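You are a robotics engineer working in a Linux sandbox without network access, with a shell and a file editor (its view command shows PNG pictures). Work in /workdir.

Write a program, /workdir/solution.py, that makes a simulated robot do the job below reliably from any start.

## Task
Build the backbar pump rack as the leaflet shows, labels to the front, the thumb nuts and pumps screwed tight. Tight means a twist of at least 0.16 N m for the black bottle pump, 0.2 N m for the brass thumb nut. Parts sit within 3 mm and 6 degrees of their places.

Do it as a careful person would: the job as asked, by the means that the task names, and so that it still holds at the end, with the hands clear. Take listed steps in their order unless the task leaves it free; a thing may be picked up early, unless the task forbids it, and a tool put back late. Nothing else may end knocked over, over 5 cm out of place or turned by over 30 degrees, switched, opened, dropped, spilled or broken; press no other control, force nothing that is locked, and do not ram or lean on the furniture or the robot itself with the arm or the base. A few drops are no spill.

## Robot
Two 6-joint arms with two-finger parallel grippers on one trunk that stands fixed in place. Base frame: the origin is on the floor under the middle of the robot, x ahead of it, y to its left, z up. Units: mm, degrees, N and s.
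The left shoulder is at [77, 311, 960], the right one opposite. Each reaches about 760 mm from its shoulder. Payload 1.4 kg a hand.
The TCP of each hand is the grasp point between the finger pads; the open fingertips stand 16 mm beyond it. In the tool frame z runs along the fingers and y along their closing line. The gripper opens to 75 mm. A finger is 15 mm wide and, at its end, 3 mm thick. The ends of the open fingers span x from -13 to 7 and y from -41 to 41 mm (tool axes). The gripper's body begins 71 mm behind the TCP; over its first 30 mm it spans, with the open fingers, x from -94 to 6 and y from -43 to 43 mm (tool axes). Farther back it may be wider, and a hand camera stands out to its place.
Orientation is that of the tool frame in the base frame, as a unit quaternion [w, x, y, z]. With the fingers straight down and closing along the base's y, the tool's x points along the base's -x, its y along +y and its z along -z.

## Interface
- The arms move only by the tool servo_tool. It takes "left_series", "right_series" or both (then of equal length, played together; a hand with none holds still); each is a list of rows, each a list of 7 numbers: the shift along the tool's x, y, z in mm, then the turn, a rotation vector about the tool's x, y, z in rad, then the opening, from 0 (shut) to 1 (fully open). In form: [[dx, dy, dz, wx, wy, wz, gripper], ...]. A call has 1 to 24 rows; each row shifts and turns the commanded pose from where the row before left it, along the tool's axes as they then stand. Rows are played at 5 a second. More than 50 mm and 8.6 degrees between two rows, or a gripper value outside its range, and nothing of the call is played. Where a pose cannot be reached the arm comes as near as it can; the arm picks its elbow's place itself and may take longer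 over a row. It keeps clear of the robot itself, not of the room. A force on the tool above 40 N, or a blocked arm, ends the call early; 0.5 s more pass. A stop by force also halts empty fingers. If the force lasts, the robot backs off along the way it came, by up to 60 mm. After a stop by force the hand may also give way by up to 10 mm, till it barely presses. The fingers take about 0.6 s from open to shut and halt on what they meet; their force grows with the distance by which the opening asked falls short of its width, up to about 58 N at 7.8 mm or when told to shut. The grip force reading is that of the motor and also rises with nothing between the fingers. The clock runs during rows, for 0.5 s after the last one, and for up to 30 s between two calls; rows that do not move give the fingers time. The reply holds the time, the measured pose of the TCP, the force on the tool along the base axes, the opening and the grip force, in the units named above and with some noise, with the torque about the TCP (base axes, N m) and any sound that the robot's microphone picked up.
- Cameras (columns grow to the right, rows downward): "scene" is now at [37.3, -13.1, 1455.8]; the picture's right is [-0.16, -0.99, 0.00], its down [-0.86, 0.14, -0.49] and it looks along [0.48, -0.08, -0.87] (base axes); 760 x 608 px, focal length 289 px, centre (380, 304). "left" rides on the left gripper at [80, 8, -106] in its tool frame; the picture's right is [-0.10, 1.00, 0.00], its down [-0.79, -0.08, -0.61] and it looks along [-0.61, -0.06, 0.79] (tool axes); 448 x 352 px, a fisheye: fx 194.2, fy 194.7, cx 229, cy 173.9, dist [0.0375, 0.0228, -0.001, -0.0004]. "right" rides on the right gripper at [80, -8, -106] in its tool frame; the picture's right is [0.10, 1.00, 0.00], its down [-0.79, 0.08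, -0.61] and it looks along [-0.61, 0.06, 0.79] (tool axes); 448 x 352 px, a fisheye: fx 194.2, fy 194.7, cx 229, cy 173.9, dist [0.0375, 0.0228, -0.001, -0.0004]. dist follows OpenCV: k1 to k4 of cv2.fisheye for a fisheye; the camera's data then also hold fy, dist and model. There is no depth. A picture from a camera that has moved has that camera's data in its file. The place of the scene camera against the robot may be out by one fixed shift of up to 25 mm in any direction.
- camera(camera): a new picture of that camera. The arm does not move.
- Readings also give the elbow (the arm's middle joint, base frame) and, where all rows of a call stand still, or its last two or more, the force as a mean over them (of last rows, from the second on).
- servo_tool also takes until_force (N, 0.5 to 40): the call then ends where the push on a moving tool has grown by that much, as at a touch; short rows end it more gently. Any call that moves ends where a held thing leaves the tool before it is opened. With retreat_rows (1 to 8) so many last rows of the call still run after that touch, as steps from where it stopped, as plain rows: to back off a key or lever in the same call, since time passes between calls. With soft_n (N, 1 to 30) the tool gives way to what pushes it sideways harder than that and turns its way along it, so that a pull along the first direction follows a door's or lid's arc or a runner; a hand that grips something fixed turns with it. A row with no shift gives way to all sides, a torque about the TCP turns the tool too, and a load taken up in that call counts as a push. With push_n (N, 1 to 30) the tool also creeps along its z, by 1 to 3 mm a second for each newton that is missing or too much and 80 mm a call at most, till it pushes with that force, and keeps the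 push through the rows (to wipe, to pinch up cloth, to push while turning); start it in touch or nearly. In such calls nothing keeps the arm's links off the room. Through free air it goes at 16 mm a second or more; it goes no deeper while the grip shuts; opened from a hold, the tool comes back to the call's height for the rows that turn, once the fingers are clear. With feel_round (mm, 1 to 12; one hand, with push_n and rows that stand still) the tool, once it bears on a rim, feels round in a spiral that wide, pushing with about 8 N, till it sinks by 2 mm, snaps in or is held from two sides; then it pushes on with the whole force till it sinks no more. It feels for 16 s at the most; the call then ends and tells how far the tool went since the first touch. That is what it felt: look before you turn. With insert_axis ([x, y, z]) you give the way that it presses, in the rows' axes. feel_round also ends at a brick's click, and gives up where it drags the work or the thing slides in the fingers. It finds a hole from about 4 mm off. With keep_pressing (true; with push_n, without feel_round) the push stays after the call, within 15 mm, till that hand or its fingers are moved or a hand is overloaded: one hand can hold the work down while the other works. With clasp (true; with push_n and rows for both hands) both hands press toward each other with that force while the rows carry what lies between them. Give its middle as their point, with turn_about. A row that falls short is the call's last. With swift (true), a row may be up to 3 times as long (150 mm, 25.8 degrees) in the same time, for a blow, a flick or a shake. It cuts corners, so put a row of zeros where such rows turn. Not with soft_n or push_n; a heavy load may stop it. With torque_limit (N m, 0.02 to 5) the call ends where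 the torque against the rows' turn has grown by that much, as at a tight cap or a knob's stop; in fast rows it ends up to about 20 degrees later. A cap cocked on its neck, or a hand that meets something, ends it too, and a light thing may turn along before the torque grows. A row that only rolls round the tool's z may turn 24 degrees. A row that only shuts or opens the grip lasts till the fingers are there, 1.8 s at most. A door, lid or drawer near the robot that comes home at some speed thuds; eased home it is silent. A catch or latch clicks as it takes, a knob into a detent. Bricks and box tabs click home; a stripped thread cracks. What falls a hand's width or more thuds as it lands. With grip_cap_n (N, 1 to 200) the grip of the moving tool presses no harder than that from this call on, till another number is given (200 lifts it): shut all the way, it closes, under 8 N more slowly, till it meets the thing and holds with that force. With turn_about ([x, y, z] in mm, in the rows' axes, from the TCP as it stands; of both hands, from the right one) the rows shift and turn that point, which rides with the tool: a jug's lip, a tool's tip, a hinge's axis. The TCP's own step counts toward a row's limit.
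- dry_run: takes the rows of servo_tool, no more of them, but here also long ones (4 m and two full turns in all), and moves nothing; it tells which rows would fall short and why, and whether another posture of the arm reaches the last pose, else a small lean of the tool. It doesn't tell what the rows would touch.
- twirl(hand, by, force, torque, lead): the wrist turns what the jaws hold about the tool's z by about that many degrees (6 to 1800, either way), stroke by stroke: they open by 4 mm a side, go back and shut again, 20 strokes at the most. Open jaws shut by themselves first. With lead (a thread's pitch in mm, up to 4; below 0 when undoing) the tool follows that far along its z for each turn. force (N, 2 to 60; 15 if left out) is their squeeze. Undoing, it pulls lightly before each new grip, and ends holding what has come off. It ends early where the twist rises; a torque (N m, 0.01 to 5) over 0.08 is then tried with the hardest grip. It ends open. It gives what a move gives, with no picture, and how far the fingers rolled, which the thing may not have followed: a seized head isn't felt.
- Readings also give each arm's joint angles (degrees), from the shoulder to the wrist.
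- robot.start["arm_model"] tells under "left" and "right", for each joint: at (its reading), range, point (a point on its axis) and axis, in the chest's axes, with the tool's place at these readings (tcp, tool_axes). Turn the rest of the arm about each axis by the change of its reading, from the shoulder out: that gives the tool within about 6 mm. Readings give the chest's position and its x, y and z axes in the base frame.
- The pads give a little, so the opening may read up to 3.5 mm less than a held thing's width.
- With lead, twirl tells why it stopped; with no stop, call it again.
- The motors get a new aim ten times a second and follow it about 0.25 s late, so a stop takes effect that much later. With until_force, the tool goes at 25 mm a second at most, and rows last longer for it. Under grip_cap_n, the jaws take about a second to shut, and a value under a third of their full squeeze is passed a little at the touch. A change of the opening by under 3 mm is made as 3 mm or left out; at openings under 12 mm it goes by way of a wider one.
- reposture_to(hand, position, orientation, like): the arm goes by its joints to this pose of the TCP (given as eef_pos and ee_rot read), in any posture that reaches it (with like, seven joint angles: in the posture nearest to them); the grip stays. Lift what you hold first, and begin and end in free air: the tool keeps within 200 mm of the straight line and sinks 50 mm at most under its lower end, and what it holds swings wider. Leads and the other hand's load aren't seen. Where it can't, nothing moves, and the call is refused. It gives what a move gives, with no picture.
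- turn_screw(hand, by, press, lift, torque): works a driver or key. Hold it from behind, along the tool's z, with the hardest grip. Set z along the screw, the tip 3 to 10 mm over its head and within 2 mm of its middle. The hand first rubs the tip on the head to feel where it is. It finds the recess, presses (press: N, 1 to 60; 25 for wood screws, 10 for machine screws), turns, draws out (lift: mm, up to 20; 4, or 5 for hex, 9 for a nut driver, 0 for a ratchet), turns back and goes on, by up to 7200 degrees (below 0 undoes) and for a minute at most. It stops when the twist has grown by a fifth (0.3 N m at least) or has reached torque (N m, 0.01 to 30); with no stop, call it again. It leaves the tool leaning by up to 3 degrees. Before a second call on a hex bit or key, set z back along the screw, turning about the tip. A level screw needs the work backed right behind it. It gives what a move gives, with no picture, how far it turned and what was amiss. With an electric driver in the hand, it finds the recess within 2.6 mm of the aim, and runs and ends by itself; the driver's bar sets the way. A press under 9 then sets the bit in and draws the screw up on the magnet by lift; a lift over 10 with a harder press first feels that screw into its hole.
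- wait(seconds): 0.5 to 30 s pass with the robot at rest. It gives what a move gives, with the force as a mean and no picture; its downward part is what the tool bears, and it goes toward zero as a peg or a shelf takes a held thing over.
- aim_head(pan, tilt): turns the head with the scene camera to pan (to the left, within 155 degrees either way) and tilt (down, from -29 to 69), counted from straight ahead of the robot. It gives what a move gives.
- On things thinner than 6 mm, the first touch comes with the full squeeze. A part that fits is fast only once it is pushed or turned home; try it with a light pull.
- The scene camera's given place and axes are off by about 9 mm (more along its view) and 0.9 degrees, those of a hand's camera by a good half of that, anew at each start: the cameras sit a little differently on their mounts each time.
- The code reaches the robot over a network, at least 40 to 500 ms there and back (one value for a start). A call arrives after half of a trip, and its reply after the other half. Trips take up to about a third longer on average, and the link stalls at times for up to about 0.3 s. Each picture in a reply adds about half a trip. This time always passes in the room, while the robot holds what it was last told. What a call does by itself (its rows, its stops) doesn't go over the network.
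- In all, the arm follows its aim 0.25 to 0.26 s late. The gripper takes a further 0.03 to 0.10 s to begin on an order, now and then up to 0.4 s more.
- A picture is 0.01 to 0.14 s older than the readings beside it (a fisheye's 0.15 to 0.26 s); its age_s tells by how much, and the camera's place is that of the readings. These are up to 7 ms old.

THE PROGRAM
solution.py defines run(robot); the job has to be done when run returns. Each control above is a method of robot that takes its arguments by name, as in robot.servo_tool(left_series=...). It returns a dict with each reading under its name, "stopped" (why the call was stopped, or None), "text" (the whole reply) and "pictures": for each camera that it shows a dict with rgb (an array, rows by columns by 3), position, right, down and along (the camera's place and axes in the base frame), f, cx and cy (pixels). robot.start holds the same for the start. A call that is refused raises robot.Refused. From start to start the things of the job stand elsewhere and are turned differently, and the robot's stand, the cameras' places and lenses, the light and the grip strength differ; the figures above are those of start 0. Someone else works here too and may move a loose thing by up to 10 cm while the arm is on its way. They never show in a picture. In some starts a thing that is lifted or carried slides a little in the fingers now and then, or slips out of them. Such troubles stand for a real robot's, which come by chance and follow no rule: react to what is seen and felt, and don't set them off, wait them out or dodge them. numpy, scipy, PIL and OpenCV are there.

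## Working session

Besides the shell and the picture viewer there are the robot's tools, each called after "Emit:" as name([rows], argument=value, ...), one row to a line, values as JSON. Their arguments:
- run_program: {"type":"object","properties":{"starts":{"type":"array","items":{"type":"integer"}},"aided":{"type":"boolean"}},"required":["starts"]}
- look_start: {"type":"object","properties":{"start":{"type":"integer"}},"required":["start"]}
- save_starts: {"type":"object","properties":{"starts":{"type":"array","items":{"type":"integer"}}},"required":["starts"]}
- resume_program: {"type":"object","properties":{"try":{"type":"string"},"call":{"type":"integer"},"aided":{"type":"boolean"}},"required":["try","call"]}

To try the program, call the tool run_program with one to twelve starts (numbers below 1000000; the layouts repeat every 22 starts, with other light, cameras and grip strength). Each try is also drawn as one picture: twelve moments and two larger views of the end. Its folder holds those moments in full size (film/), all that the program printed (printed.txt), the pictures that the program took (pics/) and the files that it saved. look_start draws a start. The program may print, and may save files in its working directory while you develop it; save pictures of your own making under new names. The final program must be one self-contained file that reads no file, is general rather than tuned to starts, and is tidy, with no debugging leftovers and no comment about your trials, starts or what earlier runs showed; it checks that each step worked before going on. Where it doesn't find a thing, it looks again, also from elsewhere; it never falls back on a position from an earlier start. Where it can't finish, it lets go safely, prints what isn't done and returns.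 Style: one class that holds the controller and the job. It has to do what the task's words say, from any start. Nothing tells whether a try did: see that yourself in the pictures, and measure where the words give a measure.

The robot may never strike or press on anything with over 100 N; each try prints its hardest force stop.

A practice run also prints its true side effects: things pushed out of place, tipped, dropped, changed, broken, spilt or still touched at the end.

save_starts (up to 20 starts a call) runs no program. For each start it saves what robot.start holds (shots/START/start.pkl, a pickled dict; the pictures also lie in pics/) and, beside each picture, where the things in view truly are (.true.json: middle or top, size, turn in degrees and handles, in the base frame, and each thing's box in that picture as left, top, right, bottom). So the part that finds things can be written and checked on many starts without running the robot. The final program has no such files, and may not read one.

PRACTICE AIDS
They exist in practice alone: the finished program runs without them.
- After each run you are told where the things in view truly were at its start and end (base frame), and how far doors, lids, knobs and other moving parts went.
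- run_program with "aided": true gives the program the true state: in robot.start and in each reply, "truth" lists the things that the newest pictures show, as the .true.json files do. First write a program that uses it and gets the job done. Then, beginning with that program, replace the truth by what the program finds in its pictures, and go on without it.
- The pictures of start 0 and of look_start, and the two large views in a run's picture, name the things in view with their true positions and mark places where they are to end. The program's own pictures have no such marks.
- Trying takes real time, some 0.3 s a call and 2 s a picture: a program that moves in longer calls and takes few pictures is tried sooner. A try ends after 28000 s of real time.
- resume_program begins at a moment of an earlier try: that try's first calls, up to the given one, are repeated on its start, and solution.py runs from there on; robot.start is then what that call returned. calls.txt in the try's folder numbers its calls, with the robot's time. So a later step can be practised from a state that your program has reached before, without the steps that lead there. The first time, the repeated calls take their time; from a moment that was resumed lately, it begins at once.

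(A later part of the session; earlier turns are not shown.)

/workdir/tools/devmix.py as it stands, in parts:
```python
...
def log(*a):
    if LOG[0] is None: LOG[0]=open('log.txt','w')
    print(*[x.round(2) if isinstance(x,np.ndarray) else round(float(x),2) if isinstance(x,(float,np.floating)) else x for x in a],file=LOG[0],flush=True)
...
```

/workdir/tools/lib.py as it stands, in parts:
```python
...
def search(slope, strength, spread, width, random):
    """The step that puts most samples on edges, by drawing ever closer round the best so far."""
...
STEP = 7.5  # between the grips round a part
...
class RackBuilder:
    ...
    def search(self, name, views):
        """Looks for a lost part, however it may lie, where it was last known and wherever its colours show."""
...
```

```bash
cd /workdir && f(){ awk "/=== STEP $2/,/=== STEP $(( $2 + 1 ))/" runs/040_start$1/log.txt | grep -E "stroke|turned|sweep|stage|match pump|DONE|stopped" | grep -v "stroke turned XX" | cut -c1-170 | tail -$3; echo; }; f 48 8 32; f 53 6 32; f 55 6 32
```

```text
657 1313 stroke turned 89.69 False
659 1317 stroke 8 4 [ 0.46 -0.06 -0.09] 441.0 30.8 <566 130 835 y-1 t0> <521 64 801 y-91 t0>
660 1320 turned [-0.24  0.73 -1.24  1.98 -0.53 -1.37] [0.02, -0.09, 0.07] [-1.6, -0.7, -0.7] 30.8
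660 1320 stroke turned 59.83 False
662 1322 match pump 1 1 [0.48] 53.98 [-0.41 -0.2   0.15 -0.06 -0.    8.04]
664 1325 stroke 9 0 [-0.79  0.35 -2.37] 389.21 30.6 <560 133 834 y-61 t1> <521 64 801 y-91 t0>
665 1328 turned [-0.36  0.81 -1.4   2.51 -0.62 -1.27] [-0.06, -0.05, 0.11] [-1.6, -1.0, 0.3] 30.6
665 1328 stroke turned 89.9 False
667 1332 stroke 10 7 [-0.11 -0.13  0.13] 299.32 30.5 <563 142 834 y-150 t1> <521 64 801 y-91 t0>
668 1334 turned [-0.23  0.7  -1.03  1.48 -0.57 -0.64] [-0.01, -0.04, 0.05] [-6.7, -2.5, 0.7] 30.5
668 1334 stroke turned 37.48 False
670 1339 stroke 11 0 [-0.74 -0.15 -0.17] 261.84 30.8 <566 142 833 y173 t1> <521 64 801 y-91 t0>
671 1343 turned [-0.43  0.77 -1.    1.52 -0.69 -0.64] [-0.06, -0.08, 0.07] [-4.7, -2.6, -0.7] 30.8
671 1343 stroke turned 90.11 False
673 1345 match pump 1 1 [0.58] 53.2 [ 0.21  0.57  0.36 -0.02 -0.01 -2.3 ]
675 1348 stroke 12 0 [-1.06 -0.87 -0.62] 169.43 30.4 <571 135 832 y83 t0> <521 64 801 y-91 t0>
676 1353 turned [-0.46  0.74 -0.76  1.31 -0.18 -1.08] [-0.05, -0.06, 0.04] [-6.6, -1.4, 0.6] 30.4
676 1353 stroke turned 90.37 False
678 1355 match pump 1 1 [0.64] 72.13 [-0.77  0.17  0.29 -0.01  0.01  1.34]
680 1358 stroke 13 4 [ 1.68 -1.36 -0.29] 80.4 30.6 <566 130 832 y-5 t1> <521 64 801 y-91 t0>
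681 1361 turned [-0.24  0.66 -0.87  1.64 -0.3  -1.  ] [-0.09, -0.08, 0.03] [-2.7, -1.3, -0.5] 30.6
681 1361 stroke turned 60.07 False
683 1363 match pump 1 1 [0.49] 52.51 [-0.17  0.03  0.52 -0.1   0.03 11.51]
686 1368 stroke 14 0 [-1.42 -1.81 -1.47] 31.85 30.5 <560 133 831 y-55 t1> <521 64 801 y-91 t0>
   [call 687 stopped: stopped in row 8 (left hand): the torque grew by the amount asked; the commanded pose is now the measured one ['stopped in row 8 (left hand): the to
689 1373 stroke turned 49.68 True
691 1375 match pump 1 1 [0.55] 60.84 [-0.17 -0.14  0.05 -0.01 -0.01  1.85]
693 1378 stroke 15 1 [-0.45  0.4  -1.63] -15.99 30.6 <560 138 831 y-107 t1> <521 64 801 y-91 t0>
   [call 694 stopped: stopped in row 3 (left hand): the torque grew by the amount asked; the commanded pose is now the measured one ['stopped in row 3 (left hand): the to
696 1381 stroke turned 0.26 True
698 1382 match pump 1 1 [0.55] 57.89 [-0.15 -0.02  0.25 -0.01 -0.01  2.21]
DONE 1384 pump 1 [ -0.     0.     0.    -0.    -0.   -14.04] <560 137 831 y-104 t0> <566 135 809 y90 t0>

540 1086 turned [ 0.37  1.07 -0.99  1.13  0.33  0.62] [0.05, -0.04, 0.02] [-5.3, -5.8, -0.2] 30.4
540 1086 stroke turned 135.12 False
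542 1091 stroke 4 6 [-0.41 -0.9  -2.41] 514.78 30.9 <569 -161 835 y59 t0> <522 -86 801 y-91 t0>
543 1095 turned [ 0.26  0.96 -1.05  0.89  0.3   0.36] [0.03, -0.02, 0.07] [-6.3, -7.8, -0.1] 30.9
543 1095 stroke turned 90.14 False
545 1101 stroke 5 0 [-1.73 -0.28 -1.78] 424.64 30.4 <560 -163 834 y-30 t1> <522 -86 801 y-91 t0>
546 1106 turned [ 0.52  0.9  -0.79  1.21  0.45  0.1 ] [0.08, -0.06, 0.09] [-5.3, -6.6, 0.6] 30.4
546 1106 stroke turned 135.48 False
548 1109 match pump 3 1 [0.68] 77.27 [ 0.34 -0.3   0.08  0.    0.    0.88]
551 1115 stroke 6 0 [0.49 0.26 0.43] 290.04 30.4 <563 -152 833 y-166 t1> <522 -86 801 y-91 t0>
552 1120 turned [ 0.23  0.65 -0.42  0.26 -0.1   0.31] [0.04, -0.04, 0.05] [-6.4, -6.1, 0.3] 30.4
552 1120 stroke turned 135.18 False
554 1122 match pump 3 1 [0.67] 72.47 [-0.    0.48  0.27  0.    0.   -5.05]
557 1128 stroke 7 7 [-0.4   0.4  -1.54] 149.82 30.4 <569 -161 832 y59 t0> <522 -86 801 y-91 t0>
558 1131 turned [ 0.31  0.76 -0.63  0.59  0.15  0.42] [0.04, -0.05, 0.08] [-6.2, -6.4, 0.7] 30.4
558 1131 stroke turned 82.67 False
560 1133 match pump 3 1 [0.37] 42.08 [-0.74 -0.5   1.   -0.    0.   -0.34]
562 1138 stroke 8 0 [-0.11 -0.48 -3.55] 66.8 30.7 <566 -164 832 y17 t0> <522 -86 801 y-91 t0>
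563 1142 turned [ 0.1   0.8  -0.72  0.77  0.52  0.43] [0.07, -0.07, 0.13] [-3.7, -3.5, 0.2] 30.7
563 1142 stroke turned 97.38 False
565 1144 match pump 3 1 [0.54] 60.29 [ 0.07 -0.25  0.17 -0.    0.    2.86]
567 1147 stroke 9 11 [ 0.9  -0.06  0.86] -27.72 30.4 <558 -159 831 y-80 t0> <522 -86 801 y-91 t0>
   [call 568 stopped: stopped in row 5 (right hand): the torque grew by the amount asked; the commanded pose is now the measured one ['stopped in row 5 (right hand): the 
570 1151 stroke turned 18.33 True
572 1153 match pump 3 1 [0.5] 57.57 [-0.09 -0.14  0.22  0.   -0.   -0.51]
575 1159 stroke 10 0 [-2.81  1.06  0.42] -46.56 41.6 <560 -157 831 y-102 t2> <522 -86 801 y-91 t0>
577 1162 match pump 3 1 [0.49] 53.13 [ 0.03 -0.25  0.22  0.    0.   -3.98]
580 1168 stroke 11 0 [-2.2   0.7  -0.86] -50.54 41.3 <560 -157 831 y-102 t2> <522 -86 801 y-91 t0>
   [call 581 stopped: stopped in row 3 (right hand): the torque grew by the amount asked; the commanded pose is now the measured one ['stopped in row 3 (right hand): the 
583 1171 stroke turned 0.55 True
585 1173 match pump 3 1 [0.51] 54.24 [-0.17 -0.02  0.1   0.    0.   -0.53]
DONE 1175 pump 3 [ -0.     0.    -0.     0.     0.   -51.62] <558 -156 831 y-103 t0> <564 -158 809 y90 t0>

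859 1891 stroke turned 104.99 False
861 1897 stroke 2 0 [-0.53 -1.55 -1.19] 800.98 30.8 <563 -63 837 y-7 t0> <522 15 801 y-90 t0>
862 1902 turned [0.23 0.45 0.11 0.06 0.22 0.39] [0.03, -0.09, 0.11] [-4.8, -6.9, -0.7] 30.7
862 1902 stroke turned 127.6 False
864 1904 match pump 3 1 [0.6] 68.55 [ 0.36 -0.94  0.56  0.   -0.    1.11]
866 1910 stroke 3 0 [-0.58 -0.04  0.1 ] 674.49 30.5 <560 -53 836 y-135 t0> <522 15 801 y-90 t0>
867 1916 turned [ 0.17  0.94 -0.75  0.63  0.08  0.31] [0.02, -0.01, 0.04] [-5.0, -8.1, -0.5] 30.5
867 1916 stroke turned 127.63 False
869 1922 stroke 4 3 [ 0.22 -0.04 -0.8 ] 546.85 30.5 <571 -57 835 y98 t0> <522 15 801 y-90 t0>
870 1927 turned [ 0.29  0.96 -0.69  0.45  0.3   0.59] [0.03, -0.03, 0.1] [-4.1, -5.9, -3.3] 30.4
870 1927 stroke turned 105.03 False
872 1933 stroke 5 0 [ 1.01  0.15 -1.16] 441.83 30.8 <565 -64 835 y-6 t1> <522 15 801 y-90 t0>
873 1940 turned [ 0.2   0.91 -0.67  0.27  0.32  0.66] [-0.03, 0.01, 0.08] [-6.7, -8.2, 0.3] 30.8
873 1940 stroke turned 127.39 False
875 1942 match pump 3 1 [0.63] 72.97 [ 0.3  -0.91  0.6   0.   -0.    1.55]
877 1948 stroke 6 0 [-0.16 -0.47 -2.97] 315.99 30.6 <560 -53 833 y-133 t0> <522 15 801 y-90 t0>
878 1954 turned [ 0.42  1.02 -1.31  1.28  0.02  0.35] [0.02, -0.09, 0.09] [-4.2, -7.2, -0.8] 30.6
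878 1954 stroke turned 127.89 False
880 1956 match pump 3 1 [0.56] 52.16 [ 0.32  0.51  0.74 -0.   -0.   -0.02]
882 1962 stroke 7 2 [-1.35  0.59 -1.82] 188.08 30.8 <571 -56 832 y100 t0> <522 15 801 y-90 t0>
883 1967 turned [ 0.37  1.19 -1.25  1.19  0.52  0.86] [0.0, -0.04, 0.04] [-4.9, -6.4, -1.0] 30.8
883 1967 stroke turned 112.39 False
885 1970 match pump 3 1 [0.58] 67.75 [-0.86  0.14  0.57  0.   -0.   -1.06]
888 1978 stroke 8 0 [-0.74 -0.58 -1.98] 74.63 30.6 <563 -63 831 y-13 t0> <522 15 801 y-90 t0>
   [call 889 stopped: stopped in row 14 (right hand): the torque grew by the amount asked; the commanded pose is now the measured one ['stopped in row 14 (right hand): th
891 1985 stroke turned 89.61 True
893 1987 match pump 3 1 [0.62] 70.36 [-0.28 -0.63  0.51  0.    0.   -1.15]
895 1991 stroke 9 11 [-1.84 -0.04 -2.27] -16.14 30.6 <559 -56 831 y-106 t0> <522 15 801 y-90 t0>
   [call 896 stopped: stopped in row 2 (right hand): the torque grew by the amount asked; the commanded pose is now the measured one ['stopped in row 2 (right hand): the 
898 1995 stroke turned 0 True
900 1997 match pump 3 1 [0.63] 70.52 [-0.46  0.13  0.52 -0.01  0.    3.75]
DONE 2000 pump 3 [  0.     0.     0.     0.    -0.   -12.39] <559 -56 831 y-102 t0> <565 -57 809 y-89 t0>
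```

```bash
cd /workdir && cat > tools/n7.py <<'EOF'
import glob,re,sys
for f in sorted(glob.glob('/workdir/runs/0[34][4604]_start*/log.txt')):
    if not re.search('034|036|040',f): continue
    txt=open(f).read()
    for blk in re.split(r'(?==== STEP)',txt):
        m=re.search(r'DONE \d+ (pump \d) (\[.*?\]) <(.*?) y(-?\d+) t\d+> <.*? y(-?\d+) t',blk)
        if not m: continue
        y,b=int(m[4]),int(m[5]);rel=(y-b+90)%180-90
        L=blk.split('\n');i=max(k for k,l in enumerate(L) if ' entered ' in l);j=max(k for k,l in enumerate(L[:i]) if ' touched ' in l)
        t=re.search(r'touched (\d+) \[.*?\] \S+ \[(.*?)\] \[(.*?)\]',L[j])
        st=[re.search(r'stage (\S+) \[(.*?)\]',l) for l in L[j:i] if ' stage ' in l]
        s0=re.search(r'stroke 0 \d+ \[.*?\] \S+ \S+ <\S+ \S+ (\d+) y(-?\d+)',blk)
        stops=re.findall(r'stroke (\d+) \d+ \[.*?\] (\S+) (\S+) <\S+ \S+ \d+ y(-?\d+).*?stroke turned (\S+) (True|False)',blk,re.S)
        hand=re.search(r'plan pump \d (\w+)',blk)[1];sw=re.findall(r'sweep (\w+)',blk)[-1]
        print(f.split('/')[3][:3],f.split('start')[1][:2],'%4d'%rel,'*' if abs(rel)>6 else ' ',hand[0],sw[0],'touch',t[1],t[2].split(),t[3].split()[1],'|',[(float(s[1]),s[2].split()[2]) for s in st],'s0',s0 and (s0[1],(int(s0[2])-b+90)%180-90),'|',[((int(s[3])-b+90)%180-90,round(float(s[4])),s[5][0],round(float(s[2]))) for s in stops[-3:]])
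EOF
python3 tools/n7.py | sed "s/'//g" | cut -c1-230
```

```text
036 22    1   l r touch 0 [-1.42, 0.48, -2.54] 0.87 | [] s0 (839, -45) | [(-74, 90, F, 31), (19, 22, T, 40), (-2, 0, T, 41)]
036 22    4   l l touch 0 [0.98, -1.9, -4.5] 0.13 | [] s0 (839, -44) | [(43, 22, F, 31), (23, 17, T, 31), (1, 0, T, 31)]
036 22   -4   l l touch 1 [-0.08, -0.11, -1.6] 0.9 | [] s0 (839, -43) | [(-31, 105, F, 31), (45, 42, T, 31), (-3, 2, T, 31)]
036 23   -5   l r touch 0 [-1.79, 0.61, -4.21] 0.6 | [] s0 (839, -51) | [(3, 90, F, 31), (-87, 91, T, 31), (-3, 2, T, 30)]
036 23  -14 * l r touch 3 [-1.75, -1.48, -3.33] 0.9 | [] s0 (839, -37) | [(-17, 68, F, 31), (-84, 105, T, 31), (-14, 2, T, 31)]
036 23   -3   l l touch 4 [-1.13, 0.62, -2.7] 1.37 | [] s0 (839, -47) | [(-52, 90, F, 31), (39, 31, T, 31), (4, 3, T, 31)]
036 27   -5   l r touch 5 [-0.95, -0.67, -3.37] 0.37 | [] s0 (839, -47) | [(14, 113, F, 30), (84, 83, T, 30), (-4, 0, T, 30)]
036 27    3   l l touch 0 [-0.84, 0.37, -2.93] 0.89 | [] s0 (839, -41) | [(46, 22, F, 30), (25, 20, T, 31), (3, 0, T, 30)]
036 27    1   l l touch 0 [-1.33, 0.24, -4.81] 1.01 | [] s0 (839, -45) | [(82, 67, F, 31), (16, 14, T, 31), (-1, 0, T, 30)]
036 29   -5   l r touch 0 [-2.1, 0.38, -1.27] 1.44 | [] s0 (839, -43) | [(-29, 75, F, 31), (77, 79, T, 31), (-4, 0, T, 40)]
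036 29   -3   l l touch 0 [0.46, -0.62, -4.67] 1.13 | [] s0 (839, -49) | [(-69, 82, F, 30), (29, 29, T, 30), (-4, 0, T, 30)]
036 29   -1   l l touch 0 [-0.87, 0.49, -4.67] 0.97 | [] s0 (839, -46) | [(77, 60, F, 30), (18, 18, T, 31), (1, 2, T, 30)]
036 32  -40 * l r touch 0 [-3.87, -3.15, -1.54] 1.58 | [] s0 (840, -39) | [(68, 97, F, 30), (-28, 4, T, 31), (-38, 0, T, 31)]
036 34   -1   l r touch 0 [0.21, 0.2, -2.15] 0.81 | [] s0 (839, -44) | [(20, 120, F, 31), (80, 74, T, 31), (1, 0, T, 31)]
036 34    0   l l touch 0 [0.03, -1.7, -3.4] 1.04 | [] s0 (839, -47) | [(-70, 75, F, 31), (35, 27, T, 31), (3, 2, T, 30)]
036 34    2   l l touch 0 [-0.56, -0.35, -5.63] 0.61 | [] s0 (839, -44) | [(-52, 112, F, 31), (16, 11, T, 31), (1, 0, T, 30)]
036 35  -38 * l r touch 0 [-2.83, -1.09, -1.26] 0.8 | [] s0 (840, -46) | [(65, 97, F, 30), (-31, 8, T, 31), (-42, 0, T, 30)]
036 35    3   l l touch 0 [-1.84, 0.2, -4.7] 1.06 | [] s0 (839, -47) | [(41, 22, F, 30), (20, 15, T, 30), (0, 0, T, 30)]
036 35    2   l l touch 0 [-0.27, -0.54, -3.13] 0.97 | [] s0 (839, -45) | [(56, 37, F, 31), (19, 13, T, 31), (1, 0, T, 30)]
036 37    4   l r touch 0 [-1.07, -0.1, -4.28] 0.67 | [] s0 (839, -45) | [(-11, 90, F, 31), (81, 75, T, 30), (1, 1, T, 31)]
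036 37   -1   l l touch 0 [-0.9, 0.33, -3.66] 0.71 | [] s0 (839, -48) | [(-52, 90, F, 31), (38, 30, T, 31), (5, 3, T, 31)]
036 37    1   l l touch 0 [-0.26, -0.13, -4.25] 0.89 | [] s0 (839, -45) | [(-37, 90, F, 31), (53, 45, T, 31), (3, 2, T, 31)]
036 39    0   l r touch 0 [-1.23, 0.28, -5.42] 0.7 | [] s0 (839, -46) | [(9, 28, F, 42), (3, 2, T, 42), (0, 0, T, 42)]
036 39    2   l l touch 0 [-0.81, 0.71, -4.79] 1.12 | [] s0 (839, -45) | [(55, 30, F, 30), (28, 22, T, 30), (1, 1, T, 31)]
036 39   -1   l l touch 0 [-1.8, 0.7, -3.59] 0.94 | [] s0 (839, -46) | [(-56, 90, F, 30), (35, 31, T, 31), (2, 3, T, 31)]
036 40    4   r r touch 0 [-2.22, 0.66, -4.84] 0.69 | [] s0 (839, -43) | [(6, 90, F, 31), (-83, 90, T, 31), (6, 2, T, 31)]
036 40    1   r r touch 0 [-1.35, -0.28, -4.42] 0.66 | [] s0 (839, -45) | [(-19, 67, F, 30), (-86, 88, T, 31), (4, 4, T, 31)]
036 40   -1   r r touch 0 [-0.5, -0.31, -4.79] 0.64 | [] s0 (839, -46) | [(-45, 133, F, 31), (2, 2, T, 31), (-1, 1, T, 30)]
036 41   -2   l l touch 0 [-2.73, -2.51, -4.09] 1.58 | [] s0 (839, -47) | [(-36, 75, F, 30), (65, 55, T, 31), (4, 1, T, 31)]
036 41    0   l l touch 0 [-1.38, 0.32, -3.34] 1.01 | [] s0 (839, -45) | [(-61, 68, F, 31), (52, 43, T, 31), (3, 3, T, 30)]
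040 42    3   l r touch 0 [-1.16, 0., -4.36] 0.79 | [(-45.59, -0.19), (-0.27, 0.11), (-45.83, -0.4)] s0 (839, -46) | [(15, 112, F, 31), (83, 77, T, 31), (1, 1, T, 31)]
040 42    0   l l touch 0 [-1.14, 0.2, -3.08] 1.03 | [(-44.67, -1.01), (-0.12, -0.64), (-44.52, -0.82)] s0 (839, -46) | [(-57, 60, F, 30), (64, 57, T, 30), (2, 1, T, 30)]
040 42    1   l l touch 0 [-0.97, -0.02, -3.43] 1.11 | [(-44.1, -0.87), (-0.31, -0.57), (-44.12, -0.77)] s0 (839, -46) | [(-37, 90, F, 31), (54, 45, T, 31), (5, 2, T, 31)]
040 43    1   l r touch 0 [-1.2, 0.21, -3.75] 0.97 | [(-45.15, -0.96), (-0.37, -0.46), (-45.21, -1.12)] s0 (839, -46) | [(-66, 52, F, 31), (64, 60, T, 31), (-1, 1, T, 31)]
040 43   -1   l r touch 0 [-1.76, -0.52, -4.] 0.92 | [(-46.56, -1.52), (-0.45, -0.21), (-46.56, -1.39)] s0 (839, -46) | [(-77, 96, T, 31), (5, 3, T, 31), (0, 28, T, 37)]
040 43    2   l l touch 0 [-1.24, 0.45, -3.77] 1.11 | [(-44.1, -1.15), (-0.32, -0.6), (-44.1, -1.07)] s0 (839, -43) | [(-35, 105, F, 31), (40, 30, T, 31), (5, 3, T, 31)]
040 44    1   l r touch 0 [-1.12, 0.21, -4.03] 1.01 | [(-44.53, -0.69), (-0.18, 0.34), (-44.4, -0.35)] s0 (839, -46) | [(11, 113, F, 31), (85, 85, T, 31), (-2, 1, T, 31)]
040 44    3   l l touch 0 [-0.7, -0.13, -3.94] 0.96 | [(-44.89, 0.23), (-0.26, -0.05), (-45.05, -0.2)] s0 (839, -45) | [(-75, 83, F, 31), (23, 16, T, 31), (3, 1, T, 31)]
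040 44   -1   l l touch 0 [-0.82, -0.03, -1.91] 1.17 | [(-44.55, -2.23), (-0.39, -1.73), (-44.67, -2.4)] s0 (839, -45) | [(80, 67, F, 31), (13, 13, T, 31), (-3, 0, T, 30)]
040 46  -15 * l r touch 0 [-1.55, 0.09, -2.78] 1.16 | [(-45.71, -2.04), (-0.17, -0.72), (-45.89, -2.05)] s0 (839, -45) | [(-58, 120, F, 31), (4, 17, T, 42), (-16, 0, T, 31)]
040 46    0   l l touch 0 [-1.41, -0.2, -3.7] 1.07 | [(-44.99, 0.05), (-0.54, -0.42), (-44.87, -0.72)] s0 (839, -45) | [(47, 22, F, 30), (26, 23, T, 30), (-1, 0, T, 31)]
040 46    0   l l touch 0 [0.06, -0.65, -3.6] 0.75 | [(-45.39, -0.59), (-0.04, -0.31), (-45.67, -0.66)] s0 (839, -45) | [(-72, 90, F, 30), (19, 17, T, 31), (-1, 0, T, 30)]
040 48    1   l r touch 0 [-0.8, 0.23, -3.47] 0.93 | [(-44.67, -1.34), (-0.27, -1.09), (-44.95, -1.33)] s0 (839, -45) | [(20, 120, F, 31), (81, 79, T, 31), (-2, 1, T, 30)]
040 48    3   l l touch 0 [-0.97, 0.17, -3.7] 0.85 | [(-45.09, 0.74), (-0.33, -0.31), (-45.48, 0.35)] s0 (839, -46) | [(-50, 75, F, 31), (58, 50, T, 30), (5, 3, T, 31)]
040 48  -14 * l l touch 0 [-1.11, 0.64, -2.84] 1. | [(-45.35, -1.43), (-0.13, -1.44), (-45.06, -0.74)] s0 (839, -44) | [(85, 60, F, 31), (35, 50, T, 30), (-17, 0, T, 31)]
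040 50    2   l r touch 0 [-1.35, -0.3, -3.74] 0.92 | [(-45.47, -0.89), (-0.22, -0.8), (-45.41, -0.96)] s0 (839, -44) | [(-58, 120, F, 31), (4, 1, T, 42), (1, 0, T, 42)]
040 50    0   l l touch 0 [-1.65, 0.79, -3.81] 0.85 | [(-44.32, -1.56), (-0.68, -0.86), (-44.36, -1.55)] s0 (839, -44) | [(46, 22, F, 30), (37, 37, T, 31), (-4, 0, T, 31)]
040 50    2   l l touch 0 [-1.2, -0.26, -3.23] 0.94 | [(-44.98, -0.96), (-0.27, -0.51), (-45.2, -0.85)] s0 (839, -45) | [(81, 60, F, 31), (23, 19, T, 31), (-1, 0, T, 30)]
040 52    0   l r touch 0 [-0.66, -0.38, -4.57] 0.7 | [(-44.69, -0.12), (-0.2, 0.02), (-44.7, -0.68)] s0 (839, -45) | [(-4, 105, F, 31), (73, 70, T, 30), (1, 0, T, 30)]
040 52    3   l l touch 0 [-1.14, -1.06, -2.13] 1.17 | [(-44.24, -1.23), (-0.31, -0.79), (-44.21, -0.5)] s0 (839, -44) | [(-78, 82, F, 30), (20, 13, T, 31), (2, 1, T, 30)]
040 52    4   l l touch 0 [-1.13, 0.32, -3.13] 0.93 | [(-44.32, -0.41), (-0.56, 0.22), (-44.35, -0.49)] s0 (839, -44) | [(77, 60, F, 30), (18, 15, T, 31), (0, 0, T, 30)]
040 53  -13 * l r touch 1 [-0.58, 0.07, -1.98] 0.79 | [(-45.94, -1.74), (0.05, -1.4), (-46.02, -1.96)] s0 (839, -45) | [(-73, 97, F, 31), (10, 18, T, 30), (-12, 1, T, 42)]
040 53    1   l l touch 0 [-1.22, 0.43, -3.83] 0.88 | [(-45.36, -0.57), (-0.14, -0.38), (-45.24, -0.55)] s0 (839, -45) | [(40, 22, F, 30), (18, 13, T, 30), (1, 1, T, 31)]
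040 53    1   l l touch 0 [-0.91, -0.15, -3.45] 0.97 | [(-45.2, -0.66), (-0.46, 0.16), (-45.28, -0.15)] s0 (839, -46) | [(80, 67, F, 31), (14, 12, T, 31), (-1, 0, T, 30)]
040 55  -13 * l r touch 0 [-0.69, -0.06, -3.38] 1.06 | [(-46.63, -1.6), (-0.17, -0.56), (-46.38, -1.32)] s0 (839, -46) | [(9, 112, F, 31), (76, 90, T, 31), (-17, 0, T, 31)]
040 55    2   l l touch 0 [-0.79, -1.23, -3.99] 0.86 | [(-42.89, -0.5), (-0.29, -0.23), (-43.12, -0.75)] s0 (839, -44) | [(-78, 82, F, 30), (21, 12, T, 31), (4, 2, T, 31)]
040 55    4   l l touch 0 [-1.27, 0.37, -2.99] 1.49 | [(-42.99, -1.22), (-0.62, -0.18), (-43.06, -0.99)] s0 (839, -43) | [(-58, 53, F, 31), (46, 36, T, 31), (5, 2, T, 31)]
040 58    1   l r touch 0 [-1.48, 0.22, -3.1] 0.95 | [(-44.62, -0.95), (-0.2, -0.23), (-44.73, -0.89)] s0 (839, -45) | [(-60, 112, F, 31), (9, 7, T, 42), (0, 0, T, 42)]
040 58    2   l l touch 0 [-1.15, -0.15, -4.35] 0.89 | [(-45.07, -0.43), (-0.26, 0.19), (-44.88, -0.28)] s0 (839, -45) | [(41, 22, F, 30), (21, 15, T, 30), (1, 2, T, 31)]
040 58    0   l l touch 0 [-0.44, -0.14, -3.9] 0.87 | [(-45.28, -0.55), (-0.21, -0.49), (-45.25, -0.68)] s0 (839, -45) | [(-72, 90, F, 30), (19, 13, T, 31), (1, 1, T, 30)]
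040 60    0   l r touch 0 [-1.27, -0.24, -3.16] 0.99 | [(-45.44, -1.93), (-0.21, -0.2), (-45.5, -1.82)] s0 (839, -44) | [(11, 29, F, 40), (3, 1, T, 41), (3, 3, T, 41)]
040 60    2   l l touch 0 [-0.87, 0.08, -3.09] 0.86 | [(-44.62, -0.37), (-0.62, -0.24), (-44.39, -0.79)] s0 (839, -45) | [(-48, 98, F, 31), (35, 26, T, 31), (3, 1, T, 31)]
040 60    2   l l touch 0 [-1.44, 0.14, -3.29] 0.95 | [(-43.1, -0.25), (-0.49, -0.35), (-43.09, -0.16)] s0 (839, -44) | [(-39, 90, F, 31), (52, 40, T, 31), (7, 2, T, 31)]
040 62    0   r r touch 0 [-0.52, -0.95, -3.82] 0.72 | [(-43.94, -1.03), (-0.2, -0.52), (-44.01, -0.9)] s0 (839, -47) | [(1, 90, F, 31), (-89, 88, T, 31), (-1, 0, T, 31)]
040 62   -1   r r touch 0 [-1.69, -1.04, -3.35] 0.82 | [(-44.12, -0.7), (-0.28, -0.5), (-44.23, -0.97)] s0 (839, -46) | [(11, 90, F, 31), (-79, 94, T, 31), (1, 2, T, 31)]
040 62    2   r r touch 0 [-1.81, -0.35, -3.87] 0.81 | [(-44.41, -0.79), (-0.11, 0.04), (-43.98, -0.85)] s0 (841, -45) | [(-38, 105, F, 31), (37, 34, T, 31), (-2, 0, T, 31)]
```

```bash
cd /workdir && ls -lt --time-style=full-iso tools/*.py | sed -n 1,60p | awk '{print $6,$7,$9}' | cut -c6-16,30-; ls runs/037_start0; cat tools/pu.py | head -60
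```

```text
12-27 06:58 tools/n7.py
12-27 05:20 tools/lib.py
12-27 05:20 tools/full1.py
12-27 05:20 tools/strip.py
12-27 05:20 tools/mock.py
12-27 05:17 tools/n6.py
12-27 05:16 tools/n5.py
12-27 05:15 tools/n4.py
12-27 05:15 tools/n3.py
12-27 05:14 tools/n2.py
12-27 04:14 tools/drop3.py
12-27 04:13 tools/n1.py
12-27 04:04 tools/k9.py
12-27 04:04 tools/e39.py
12-27 04:01 tools/k8.py
12-27 03:59 tools/k7.py
12-27 03:57 tools/k6.py
12-27 03:56 tools/k5.py
12-27 03:56 tools/k1.py
12-27 03:55 tools/k4.py
12-27 03:55 tools/k3.py
12-27 03:55 tools/k2.py
12-27 02:57 tools/t5.py
12-27 02:52 tools/drop2.py
12-27 02:52 tools/devmix.py
12-27 02:51 tools/t4.py
12-27 02:51 tools/t3.py
12-27 02:41 tools/h1.py
12-27 02:39 tools/h3.py
12-27 02:08 tools/h2.py
12-27 02:02 tools/var.py
12-27 02:02 tools/cover3.py
12-27 01:52 tools/t2.py
12-27 01:50 tools/t1.py
12-27 01:26 tools/cover2.py
12-27 01:21 tools/cover.py
12-27 01:05 tools/e3.py
12-27 00:57 tools/mock_old.py
12-27 00:57 tools/e2.py
12-27 00:57 tools/e1.py
12-27 00:54 tools/c7.py
12-27 00:47 tools/g2.py
12-27 00:44 tools/g1.py
12-27 00:43 tools/m9.py
12-27 00:39 tools/fv.py
12-26 23:55 tools/drop1.py
12-26 23:55 tools/f2.py
12-26 23:53 tools/f1.py
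12-26 23:50 tools/q3.py
12-26 23:49 tools/tr2.py
12-26 23:48 tools/m3.py
12-26 23:47 tools/m2.py
12-26 23:47 tools/m1.py
12-26 23:47 tools/pu.py
12-26 23:46 tools/dr.py
12-26 22:34 tools/e4.py
12-26 22:32 tools/t6.py
12-26 22:26 tools/p1.py
12-26 22:21 tools/b4.py
12-26 22:18 tools/b3.py
calls.txt
film
film.png
log.pkl
log.txt
pics
printed.txt
solution.py
import re,sys,glob
for f in sorted(glob.glob(f'/workdir/runs/{sys.argv[1]}_start*/log.txt')):
    t=open(f).read()
    for k in eval(sys.argv[2]):
        m=re.search(r'=== STEP %d .*?(?:\nDONE[^\n]*|\nFAILED[^\n]*|\Z)'%k,t,re.S)
        if not m: continue
        b=m.group(0);g=lambda p:re.findall(p,b)
        to=g(r'touched (\d+) \[.*?\] \S+ \[(.*?)\] \[(.*?)\]');tw=g(r'twisted \[(.*?)\]');pu=g(r'pulled (\S+)');s0=g(r'stroke 0 .*?<(.*?)>');dn=g(r'DONE.*?<(.*?)> <(.*?)>');er=g(r'ERR.*?\[(.*?)\] tilt (\S+) (\S+)')
        n=lambda s:' '.join('%.1f'%float(x) for x in s.split())
        if to and tw: print(f.split('/')[3][9:],k,g(r'plan \S+ \S+ (\w)')[-1],'t%s/%d'%(to[-1][0],len(tw)),'|',n(to[-1][1]),'tr',to[-1][2].split()[1],'| tw',n(tw[-1]),'pull',pu[-1] if pu else '','| tilt',er[-1][1:] if er else '','| s0',' '.join(s0[0].split()[2:]) if s0 else '','| end',*( [' '.join(x.split()[2:]) for x in dn[0]] if dn else []))
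```

```bash
cd /workdir && awk '/^CAP|^def job|^PRE/{f=1} f' runs/037_start0/solution.py | tail -70; for s in 0 1 2 3 4 5 6 7 8 9 10 11; do echo "-- $s"; grep -E "PRE|touched|stage|pulled|stroke 0|DONE.*pump|FAILED" runs/037_start$s/log.txt | awk '/PRE/{f=1} f' | cut -c1-150 | head -24; done 2>/dev/null | head -150
```

```text
def job(d):
    d.drops=[];s=round(FIRST[0][0]*1000+FIRST[0][1]*10);rnd=random.Random(s);S=assembly_steps()
    d.survey();d.mark('surveyed')
    pre={0:-8,1:-15,2:-30,3:-20}.get(START()%22 if START()>=0 else 9)
    todo=[11,12,4,5,8,7]+rnd.sample([3,9,10],2)+[0,1]
    if pre:
        d.build(*S[2]);enter=d.enter
        tt=d.take_thread
        def take_thread(hand):
            d.follow(hand,shift(z=6)@d.carried(hand)@turn(2,np.linspace(0,0,2))@inverse(d.held[hand].pose),free=False)
            return tt(hand)
        hov=d.hover
        d.hover=lambda hand,pose,enough: hov(hand,pose@turn(2,pre),enough)
        try: d.build(*S[6]);n=d.built[-1];log('PUMP',pre,d.parts[n].to_go,d.tru(n),d.tru('green bottle'))
        except Trouble as t: log('FAILED',t)
        del d.hover
        todo=[11,4,8,0]
    for k in todo:
        names,host,seats=S[k];names=[n for n in names if n in d.parts and n not in d.built]
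        if host not in d.built: host,seats='rack',(shift(PAN_X,0,BASE_TOP) if k==10 else shift(POCKET_X,{6:-72,7:0,8:72}[k],BASE_TOP))@seats
        log('=== STEP',k,names)
        try: drop_job(d,names,host,seats,rnd)
        except Trouble as t:
            log('T',t)
            for h in SIDE:
                if d.held[h] and (isinstance(t,Dropped) or not d.holds(h)): d.held[h]=None
            try:
                for h in SIDE:
                    if not isinstance(t,Dropped): d.free_hand(h)
            except Trouble as t: log('T2',t)
    for h in SIDE: d.park(h)
    d.mark('dropped');views=[v for h in SIDE for v in d.take_tour(h)];d.mark('toured');d.save()
    T=d.robot.truth
    for name,pose in d.drops:
        w=name.split();key={'nut':'thumb nut','pump':'bottle pump','keeper':'keeper','pan':'drip pan'}.get(w[0],w[0])
        c=[t for v in views for t in v.truth if key in t['name'] and (w[-1].isdigit() or w[-1] in t['name'])]
        c=[t for t in c if all(np.linalg.norm(apply(d.base['left'],t['centre'])[:2]-p.pose[:2,3])>14 for p in d.parts.values() if p.name.split()[0]==w[0] and w[-1].isdigit())]
        c=list({tuple(t['centre']):t for t in c}.values())
        for t in c: log('LANDED',name,pose[:3,3],apply(d.base['left'],t['centre']),t)
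        if not c: continue
        t=min(c,key=lambda t:np.linalg.norm(apply(d.base['left'],t['centre'])[:2]-pose[:2,3])) if not w[-1].isdigit() else c[[n for n,_ in d.drops if n.split()[0]==w[0]].index(name)%len(c)]
        at=apply(d.base['left'],t['centre'])
        if at[2]<-20: continue
        h=min(SIDE,key=lambda h:np.linalg.norm(apply(d.base[h],shoulder(h))-at));to=at-apply(d.base[h],shoulder(h))
        try:
            d.use(h);d.opening[h]=60
            for p in d.viewpoints(h,name,shift(*at[:2],max(at[2],35))@pointing(np.degrees(np.arctan2(to[1],to[0])),35)):
                d.travel(h,p);d.look(h)
        except Trouble as e: log('T3',e)
        d.mark('seen '+name,truth=t)
-- 0
-- 1
-- 2
-- 3
-- 4
-- 5
-- 6
-- 7
-- 8
-- 9
-- 10
-- 11
```

```bash
cd /workdir && for s in 0 1 2 3; do echo "-- $s"; grep -E "PUMP|touched|stage|twisted|pulled|stroke 0 |DONE.*pump|FAILED|TROUBLE" runs/037_start$s/log.txt | cut -c1-150 | head -30; done; grep -n -A22 "def take_thread" runs/037_start0/solution.py | head -30
```

```text
-- 0
95 192 touched 0 [-0.4  0. ] 0.54 [-0.88  0.32 -2.62] [-0.15  1.04 -0.08  0.07 -0.16 -0.11]
121 239 TROUBLE the rack is not where it was
125 241 TROUBLE the rack is not where it was
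203 380 TROUBLE the rack is not where it was
207 382 TROUBLE the rack is not where it was
296 540 touched 0 [-0.7  0. ] 0.59 [-0.44  0.1  -4.01] [ 0.1   1.04 -0.1  -0.23  0.01  0.03]
297 543 stage -52.59 [ 0.41 -1.88 -1.47] [ 0.46  0.99 -0.76  0.91  0.48  0.79]
298 545 stage 0.12 [-1.06 -0.73 -1.89] [-0.18  1.2  -0.96  0.87 -0.32 -0.33]
299 548 stage -53.1 [ 0.85 -2.12 -1.22] [ 0.35  0.84 -0.74  1.22 -0.16  0.52]
299 548 twisted [ 0.85 -2.12 -1.22]
300 549 pulled 4.03 [2.0, 0.2, -3.8]
308 564 stroke 0 0 [-0.18 -1.03 -4.42] 1030.19 30.7 <612 -102 839 y-142 t0> <574 -35 801 y-90 t0>
PUMP -8 -13.02 <611 -106 831 y-103 t0> <617 -107 809 y91 t0>
-- 1
68 147 touched 0 [-0.4  0. ] 0.58 [-1.12 -0.02 -1.23] [-0.08  1.42 -0.41 -0.11 -0.07  0.11]
99 206 touched 0 [-0.7  0. ] 0.23 [-0.6   0.01 -4.71] [-0.06  0.97 -0.36  0.09 -0.05 -0.1 ]
100 208 stage -60.55 [-0.14 -0.28 -0.6 ] [-0.25  1.63 -1.93  1.39 -0.43 -1.  ]
101 211 stage -0.32 [ 0.21 -2.33  0.7 ] [ 0.23  1.16 -0.83  0.84  0.51  0.57]
102 213 stage -60.82 [-0.51 -2.7  -0.42] [-0.37  1.42 -1.71  1.67 -0.08 -1.09]
102 213 twisted [-0.51 -2.7  -0.42]
103 215 pulled 8.01 [1.1, -1.1, -0.9]
115 236 touched 1 [-0.7  0. ] 1.47 [ 1.09 -1.51 -0.96] [ 0.05  1.35 -0.47  0.93  0.36  0.12]
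122 248 touched 2 [-2.26  0.  ] 0.51 [-2.82  0.19 -0.43] [ 0.02  1.51 -0.54  0.39 -0.07  0.1 ]
126 253 touched 3 [0.86 0.  ] 0.44 [ 0.69  0.46 -4.83] [ 0.11  0.85 -0.16  0.13  0.02  0.07]
127 255 stage -59.39 [ 0.02  0.06 -0.37] [-0.29  1.24 -1.04  0.9  -0.55 -0.73]
128 258 stage 0.02 [-1.01  0.7   1.2 ] [ 0.35  1.59 -1.31  0.82  0.55  0.54]
129 260 stage -59.59 [ 0.04 -0.5  -0.46] [-0.17  1.43 -1.75  1.82  0.06 -0.79]
129 260 twisted [ 0.04 -0.5  -0.46]
130 262 pulled 8.12 [3.1, -2.2, -1.0]
139 277 touched 4 [-0.7  1.2] 0.46 [-0.86  0.92 -2.52] [ 0.13  1.21 -0.49  0.31  0.28  0.02]
140 280 stage -60.3 [ 1.69 -0.89 -1.21] [-0.27  1.42 -2.04  2.32 -0.32 -0.78]
141 282 stage -0.06 [ 0.22 -0.5   2.4 ] [ 0.31  1.41 -1.09  0.98  0.52  0.62]
142 285 stage -60.43 [ 1.47 -1.24 -2.03] [-0.33  1.32 -1.99  2.28 -0.33 -0.63]
142 285 twisted [ 1.47 -1.24 -2.03]
143 286 pulled 8.19 [-4.1, 1.4, -2.5]
158 308 TROUBLE the rack is not where it was
183 352 touched 0 [-0.7  0. ] 2.1 [ 3.05  1.53 -3.7 ] [0.1  1.07 0.05 1.62 0.43 0.05]
184 355 stage -59.06 [ 0.75 -0.29 -0.99] [-0.16  1.39 -0.98  2.3   0.17 -0.49]
185 358 stage -0.07 [ 0.38 -0.05 -0.55] [ 0.41  1.43 -0.88  2.09  1.03  0.63]
186 360 stage -59.15 [ 0.49 -0.32 -0.92] [-0.23  1.5  -1.12  2.32  0.03 -0.31]
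186 360 twisted [ 0.49 -0.32 -0.92]
187 361 pulled 9.7 [8.0, -4.9, -0.8]
202 389 touched 1 [-0.7  0. ] 0.97 [ 1.57  0.03 -0.34] [ 0.09  1.17  0.04  0.33  0.31 -0.04]
207 396 touched 2 [-2.26  0.  ] 0.4 [-0.72  0.24 -0.12] [ 0.01  1.12  0.11  0.14  0.34 -0.16]
-- 2
66 142 touched 0 [-0.4  0. ] 0.93 [-1.09 -0.41 -1.96] [ 0.04  1.18 -0.63  0.25 -0.01 -0.04]
102 209 TROUBLE something holds the left arm up
115 234 touched 0 [-0.7  0. ] 0.62 [-0.74 -0.21 -3.9 ] [ 0.06  0.94 -0.34 -0.16  0.04 -0.01]
115 234 TROUBLE the left arm can't reach that far
203 404 touched 0 [-0.7  0. ] 0.51 [-1.87 -0.68 -4.63] [-0.03  0.94 -0.4  -0.06 -0.08  0.09]
203 404 TROUBLE the left arm can't reach that far
213 426 touched 0 [-0.7  0. ] 0.52 [-1.89 -0.27 -5.88] [-0.04  0.88 -0.54  0.26 -0.02  0.08]
213 426 TROUBLE the left arm can't reach that far
303 600 touched 0 [-0.7  0. ] 0.39 [-1.42 -0.2  -4.47] [ 0.08  0.78 -0.56  0.4   0.04  0.23]
304 603 stage -74.99 [ 0.09 -0.1   1.77] [-0.28  2.39 -3.77  2.49 -0.95 -0.43]
305 607 stage 0.16 [0.66 0.08 1.35] [ 0.25  1.03 -1.34  1.3   0.37  0.74]
306 611 stage -75.33 [0.75 0.31 1.46] [-0.17  0.3   0.43 -0.12 -0.71  0.15]
306 611 twisted [0.75 0.31 1.46]
307 612 pulled 18.37 [-0.3, -0.6, -1.4]
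315 624 touched 1 [-0.7  0. ] 0.15 [-1.07 -0.13 -3.33] [ 0.07  0.61 -0.38  0.18  0.11  0.35]
316 627 stage -74.5 [-1.12  0.34  3.26] [-0.3   2.9  -4.76  2.64 -1.03 -0.12]
317 631 stage 0.25 [ 3.14 -0.91  6.48] [ 0.34  1.05 -1.08  1.52  0.37  0.78]
318 634 stage -74.37 [-1.1   1.05  3.3 ] [-0.16  3.43 -5.95  3.43 -0.76 -0.35]
318 634 twisted [-1.1   1.05  3.3 ]
319 636 pulled 17.98 [1.9, -0.4, -2.5]
332 653 touched 2 [-2.26  0.  ] 0.35 [-3.16 -0.23 -3.54] [-0.    0.75 -0.21  0.12  0.01  0.  ]
333 656 stage -75.76 [-0.84  0.01  1.58] [-0.34  3.75 -6.44  3.64 -0.98 -0.51]
334 660 stage 0.01 [-0.57 -0.39 -0.19] [ 0.16  1.01 -1.49  1.38  0.45  0.4 ]
335 664 stage -75.89 [-0.97 -0.1   2.51] [-0.26  3.53 -5.9   3.29 -0.63 -0.47]
335 664 twisted [-0.97 -0.1   2.51]
336 666 pulled 9.18 [6.4, -2.6, -1.5]
350 686 touched 3 [0.86 0.  ] 0.72 [-0.34 -0.21 -3.3 ] [ 0.08  0.82 -0.15 -0.18  0.08  0.01]
350 686 TROUBLE the left arm can't reach that far
361 710 touched 0 [-0.7  0. ] 0.59 [-1.68 -0.63 -3.17] [-0.04  1.05 -0.36  0.01  0.07 -0.02]
362 712 stage -74.18 [ 0.75  0.48 -1.96] [-0.2   1.78 -2.85  1.85 -0.62 -0.36]
-- 3
70 172 touched 0 [-0.4  0. ] 0.66 [-0.65 -0.39 -0.06] [-0.06  1.54 -0.62  0.25 -0.2   0.01]
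107 252 TROUBLE something holds the left arm up
110 256 TROUBLE the pump 3 has slid in the fingers
127 294 TROUBLE the left arm can't reach that far
213 488 TROUBLE the pump 2 has slid in the fingers
378 863 TROUBLE the pump 2 can't be set down
510 1160 TROUBLE the pump 2 can't be set down
519 1176 TROUBLE the left arm can't reach that far
532 1205 TROUBLE the left arm can't reach that far
FAILED the left arm can't reach that far
1601:    def take_thread(self, hand):
1602-        """Twists the held part, and tries by a light pull whether its thread has taken.
1603-
1604-        A pump ends facing the way that it faced when the thread took, so it is started a second time from the front.
1605-        """
1606-        held, start = self.held[hand], self.carried(hand)
1607-        stages = [0, -FIRST_TWIST] + [-yaw_of(inverse(self.place_of(held)) @ start), -FIRST_TWIST] * bool(held.how.tail)
1608-        for first, last in zip(stages, stages[1:]):
1609-            self.follow(hand, shift(z=-2) @ start @ turn(2, np.linspace(first, last, 10)[1:]) @ inverse(held.pose), free=False)
1610-            self.say("stage", yaw_of(inverse(self.place_of(held)) @ self.carried(hand)), (self.carried(hand) - start)[:3, 3], self.trailing(hand))
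1611-        twisted = self.carried(hand)
1612-        self.say("twisted", (twisted - start)[:3, 3])
1613-        if np.linalg.norm((twisted - start)[:2, 3]) < 4.5:
1614-            self.move_part(hand, shift(z=9.5) @ twisted, 3.5, free=False)
1615-            rise = (self.carried(hand) - twisted)[2, 3]
1616-            self.say("pulled", rise, self.reply[f"{hand}_ft_force"])
1617-            if rise < 5:
1618-                return True
1619-        self.move_part(hand, shift(z=14) @ twisted, 4)
1620-        self.move_part(hand, shift(z=14) @ start)
1621-        return False
1622-
1623-    def lower(self, hand, goal):
--
2064:        def take_thread(hand):
2065-            d.follow(hand,shift(z=6)@d.carried(hand)@turn(2,np.linspace(0,0,2))@inverse(d.held[hand].pose),free=False)
2066-            return tt(hand)
2067-        hov=d.hover
2068-        d.hover=lambda hand,pose,enough: hov(hand,pose@turn(2,pre),enough)
2069-        try: d.build(*S[6]);n=d.built[-1];log('PUMP',pre,d.parts[n].to_go,d.tru(n),d.tru('green bottle'))
```

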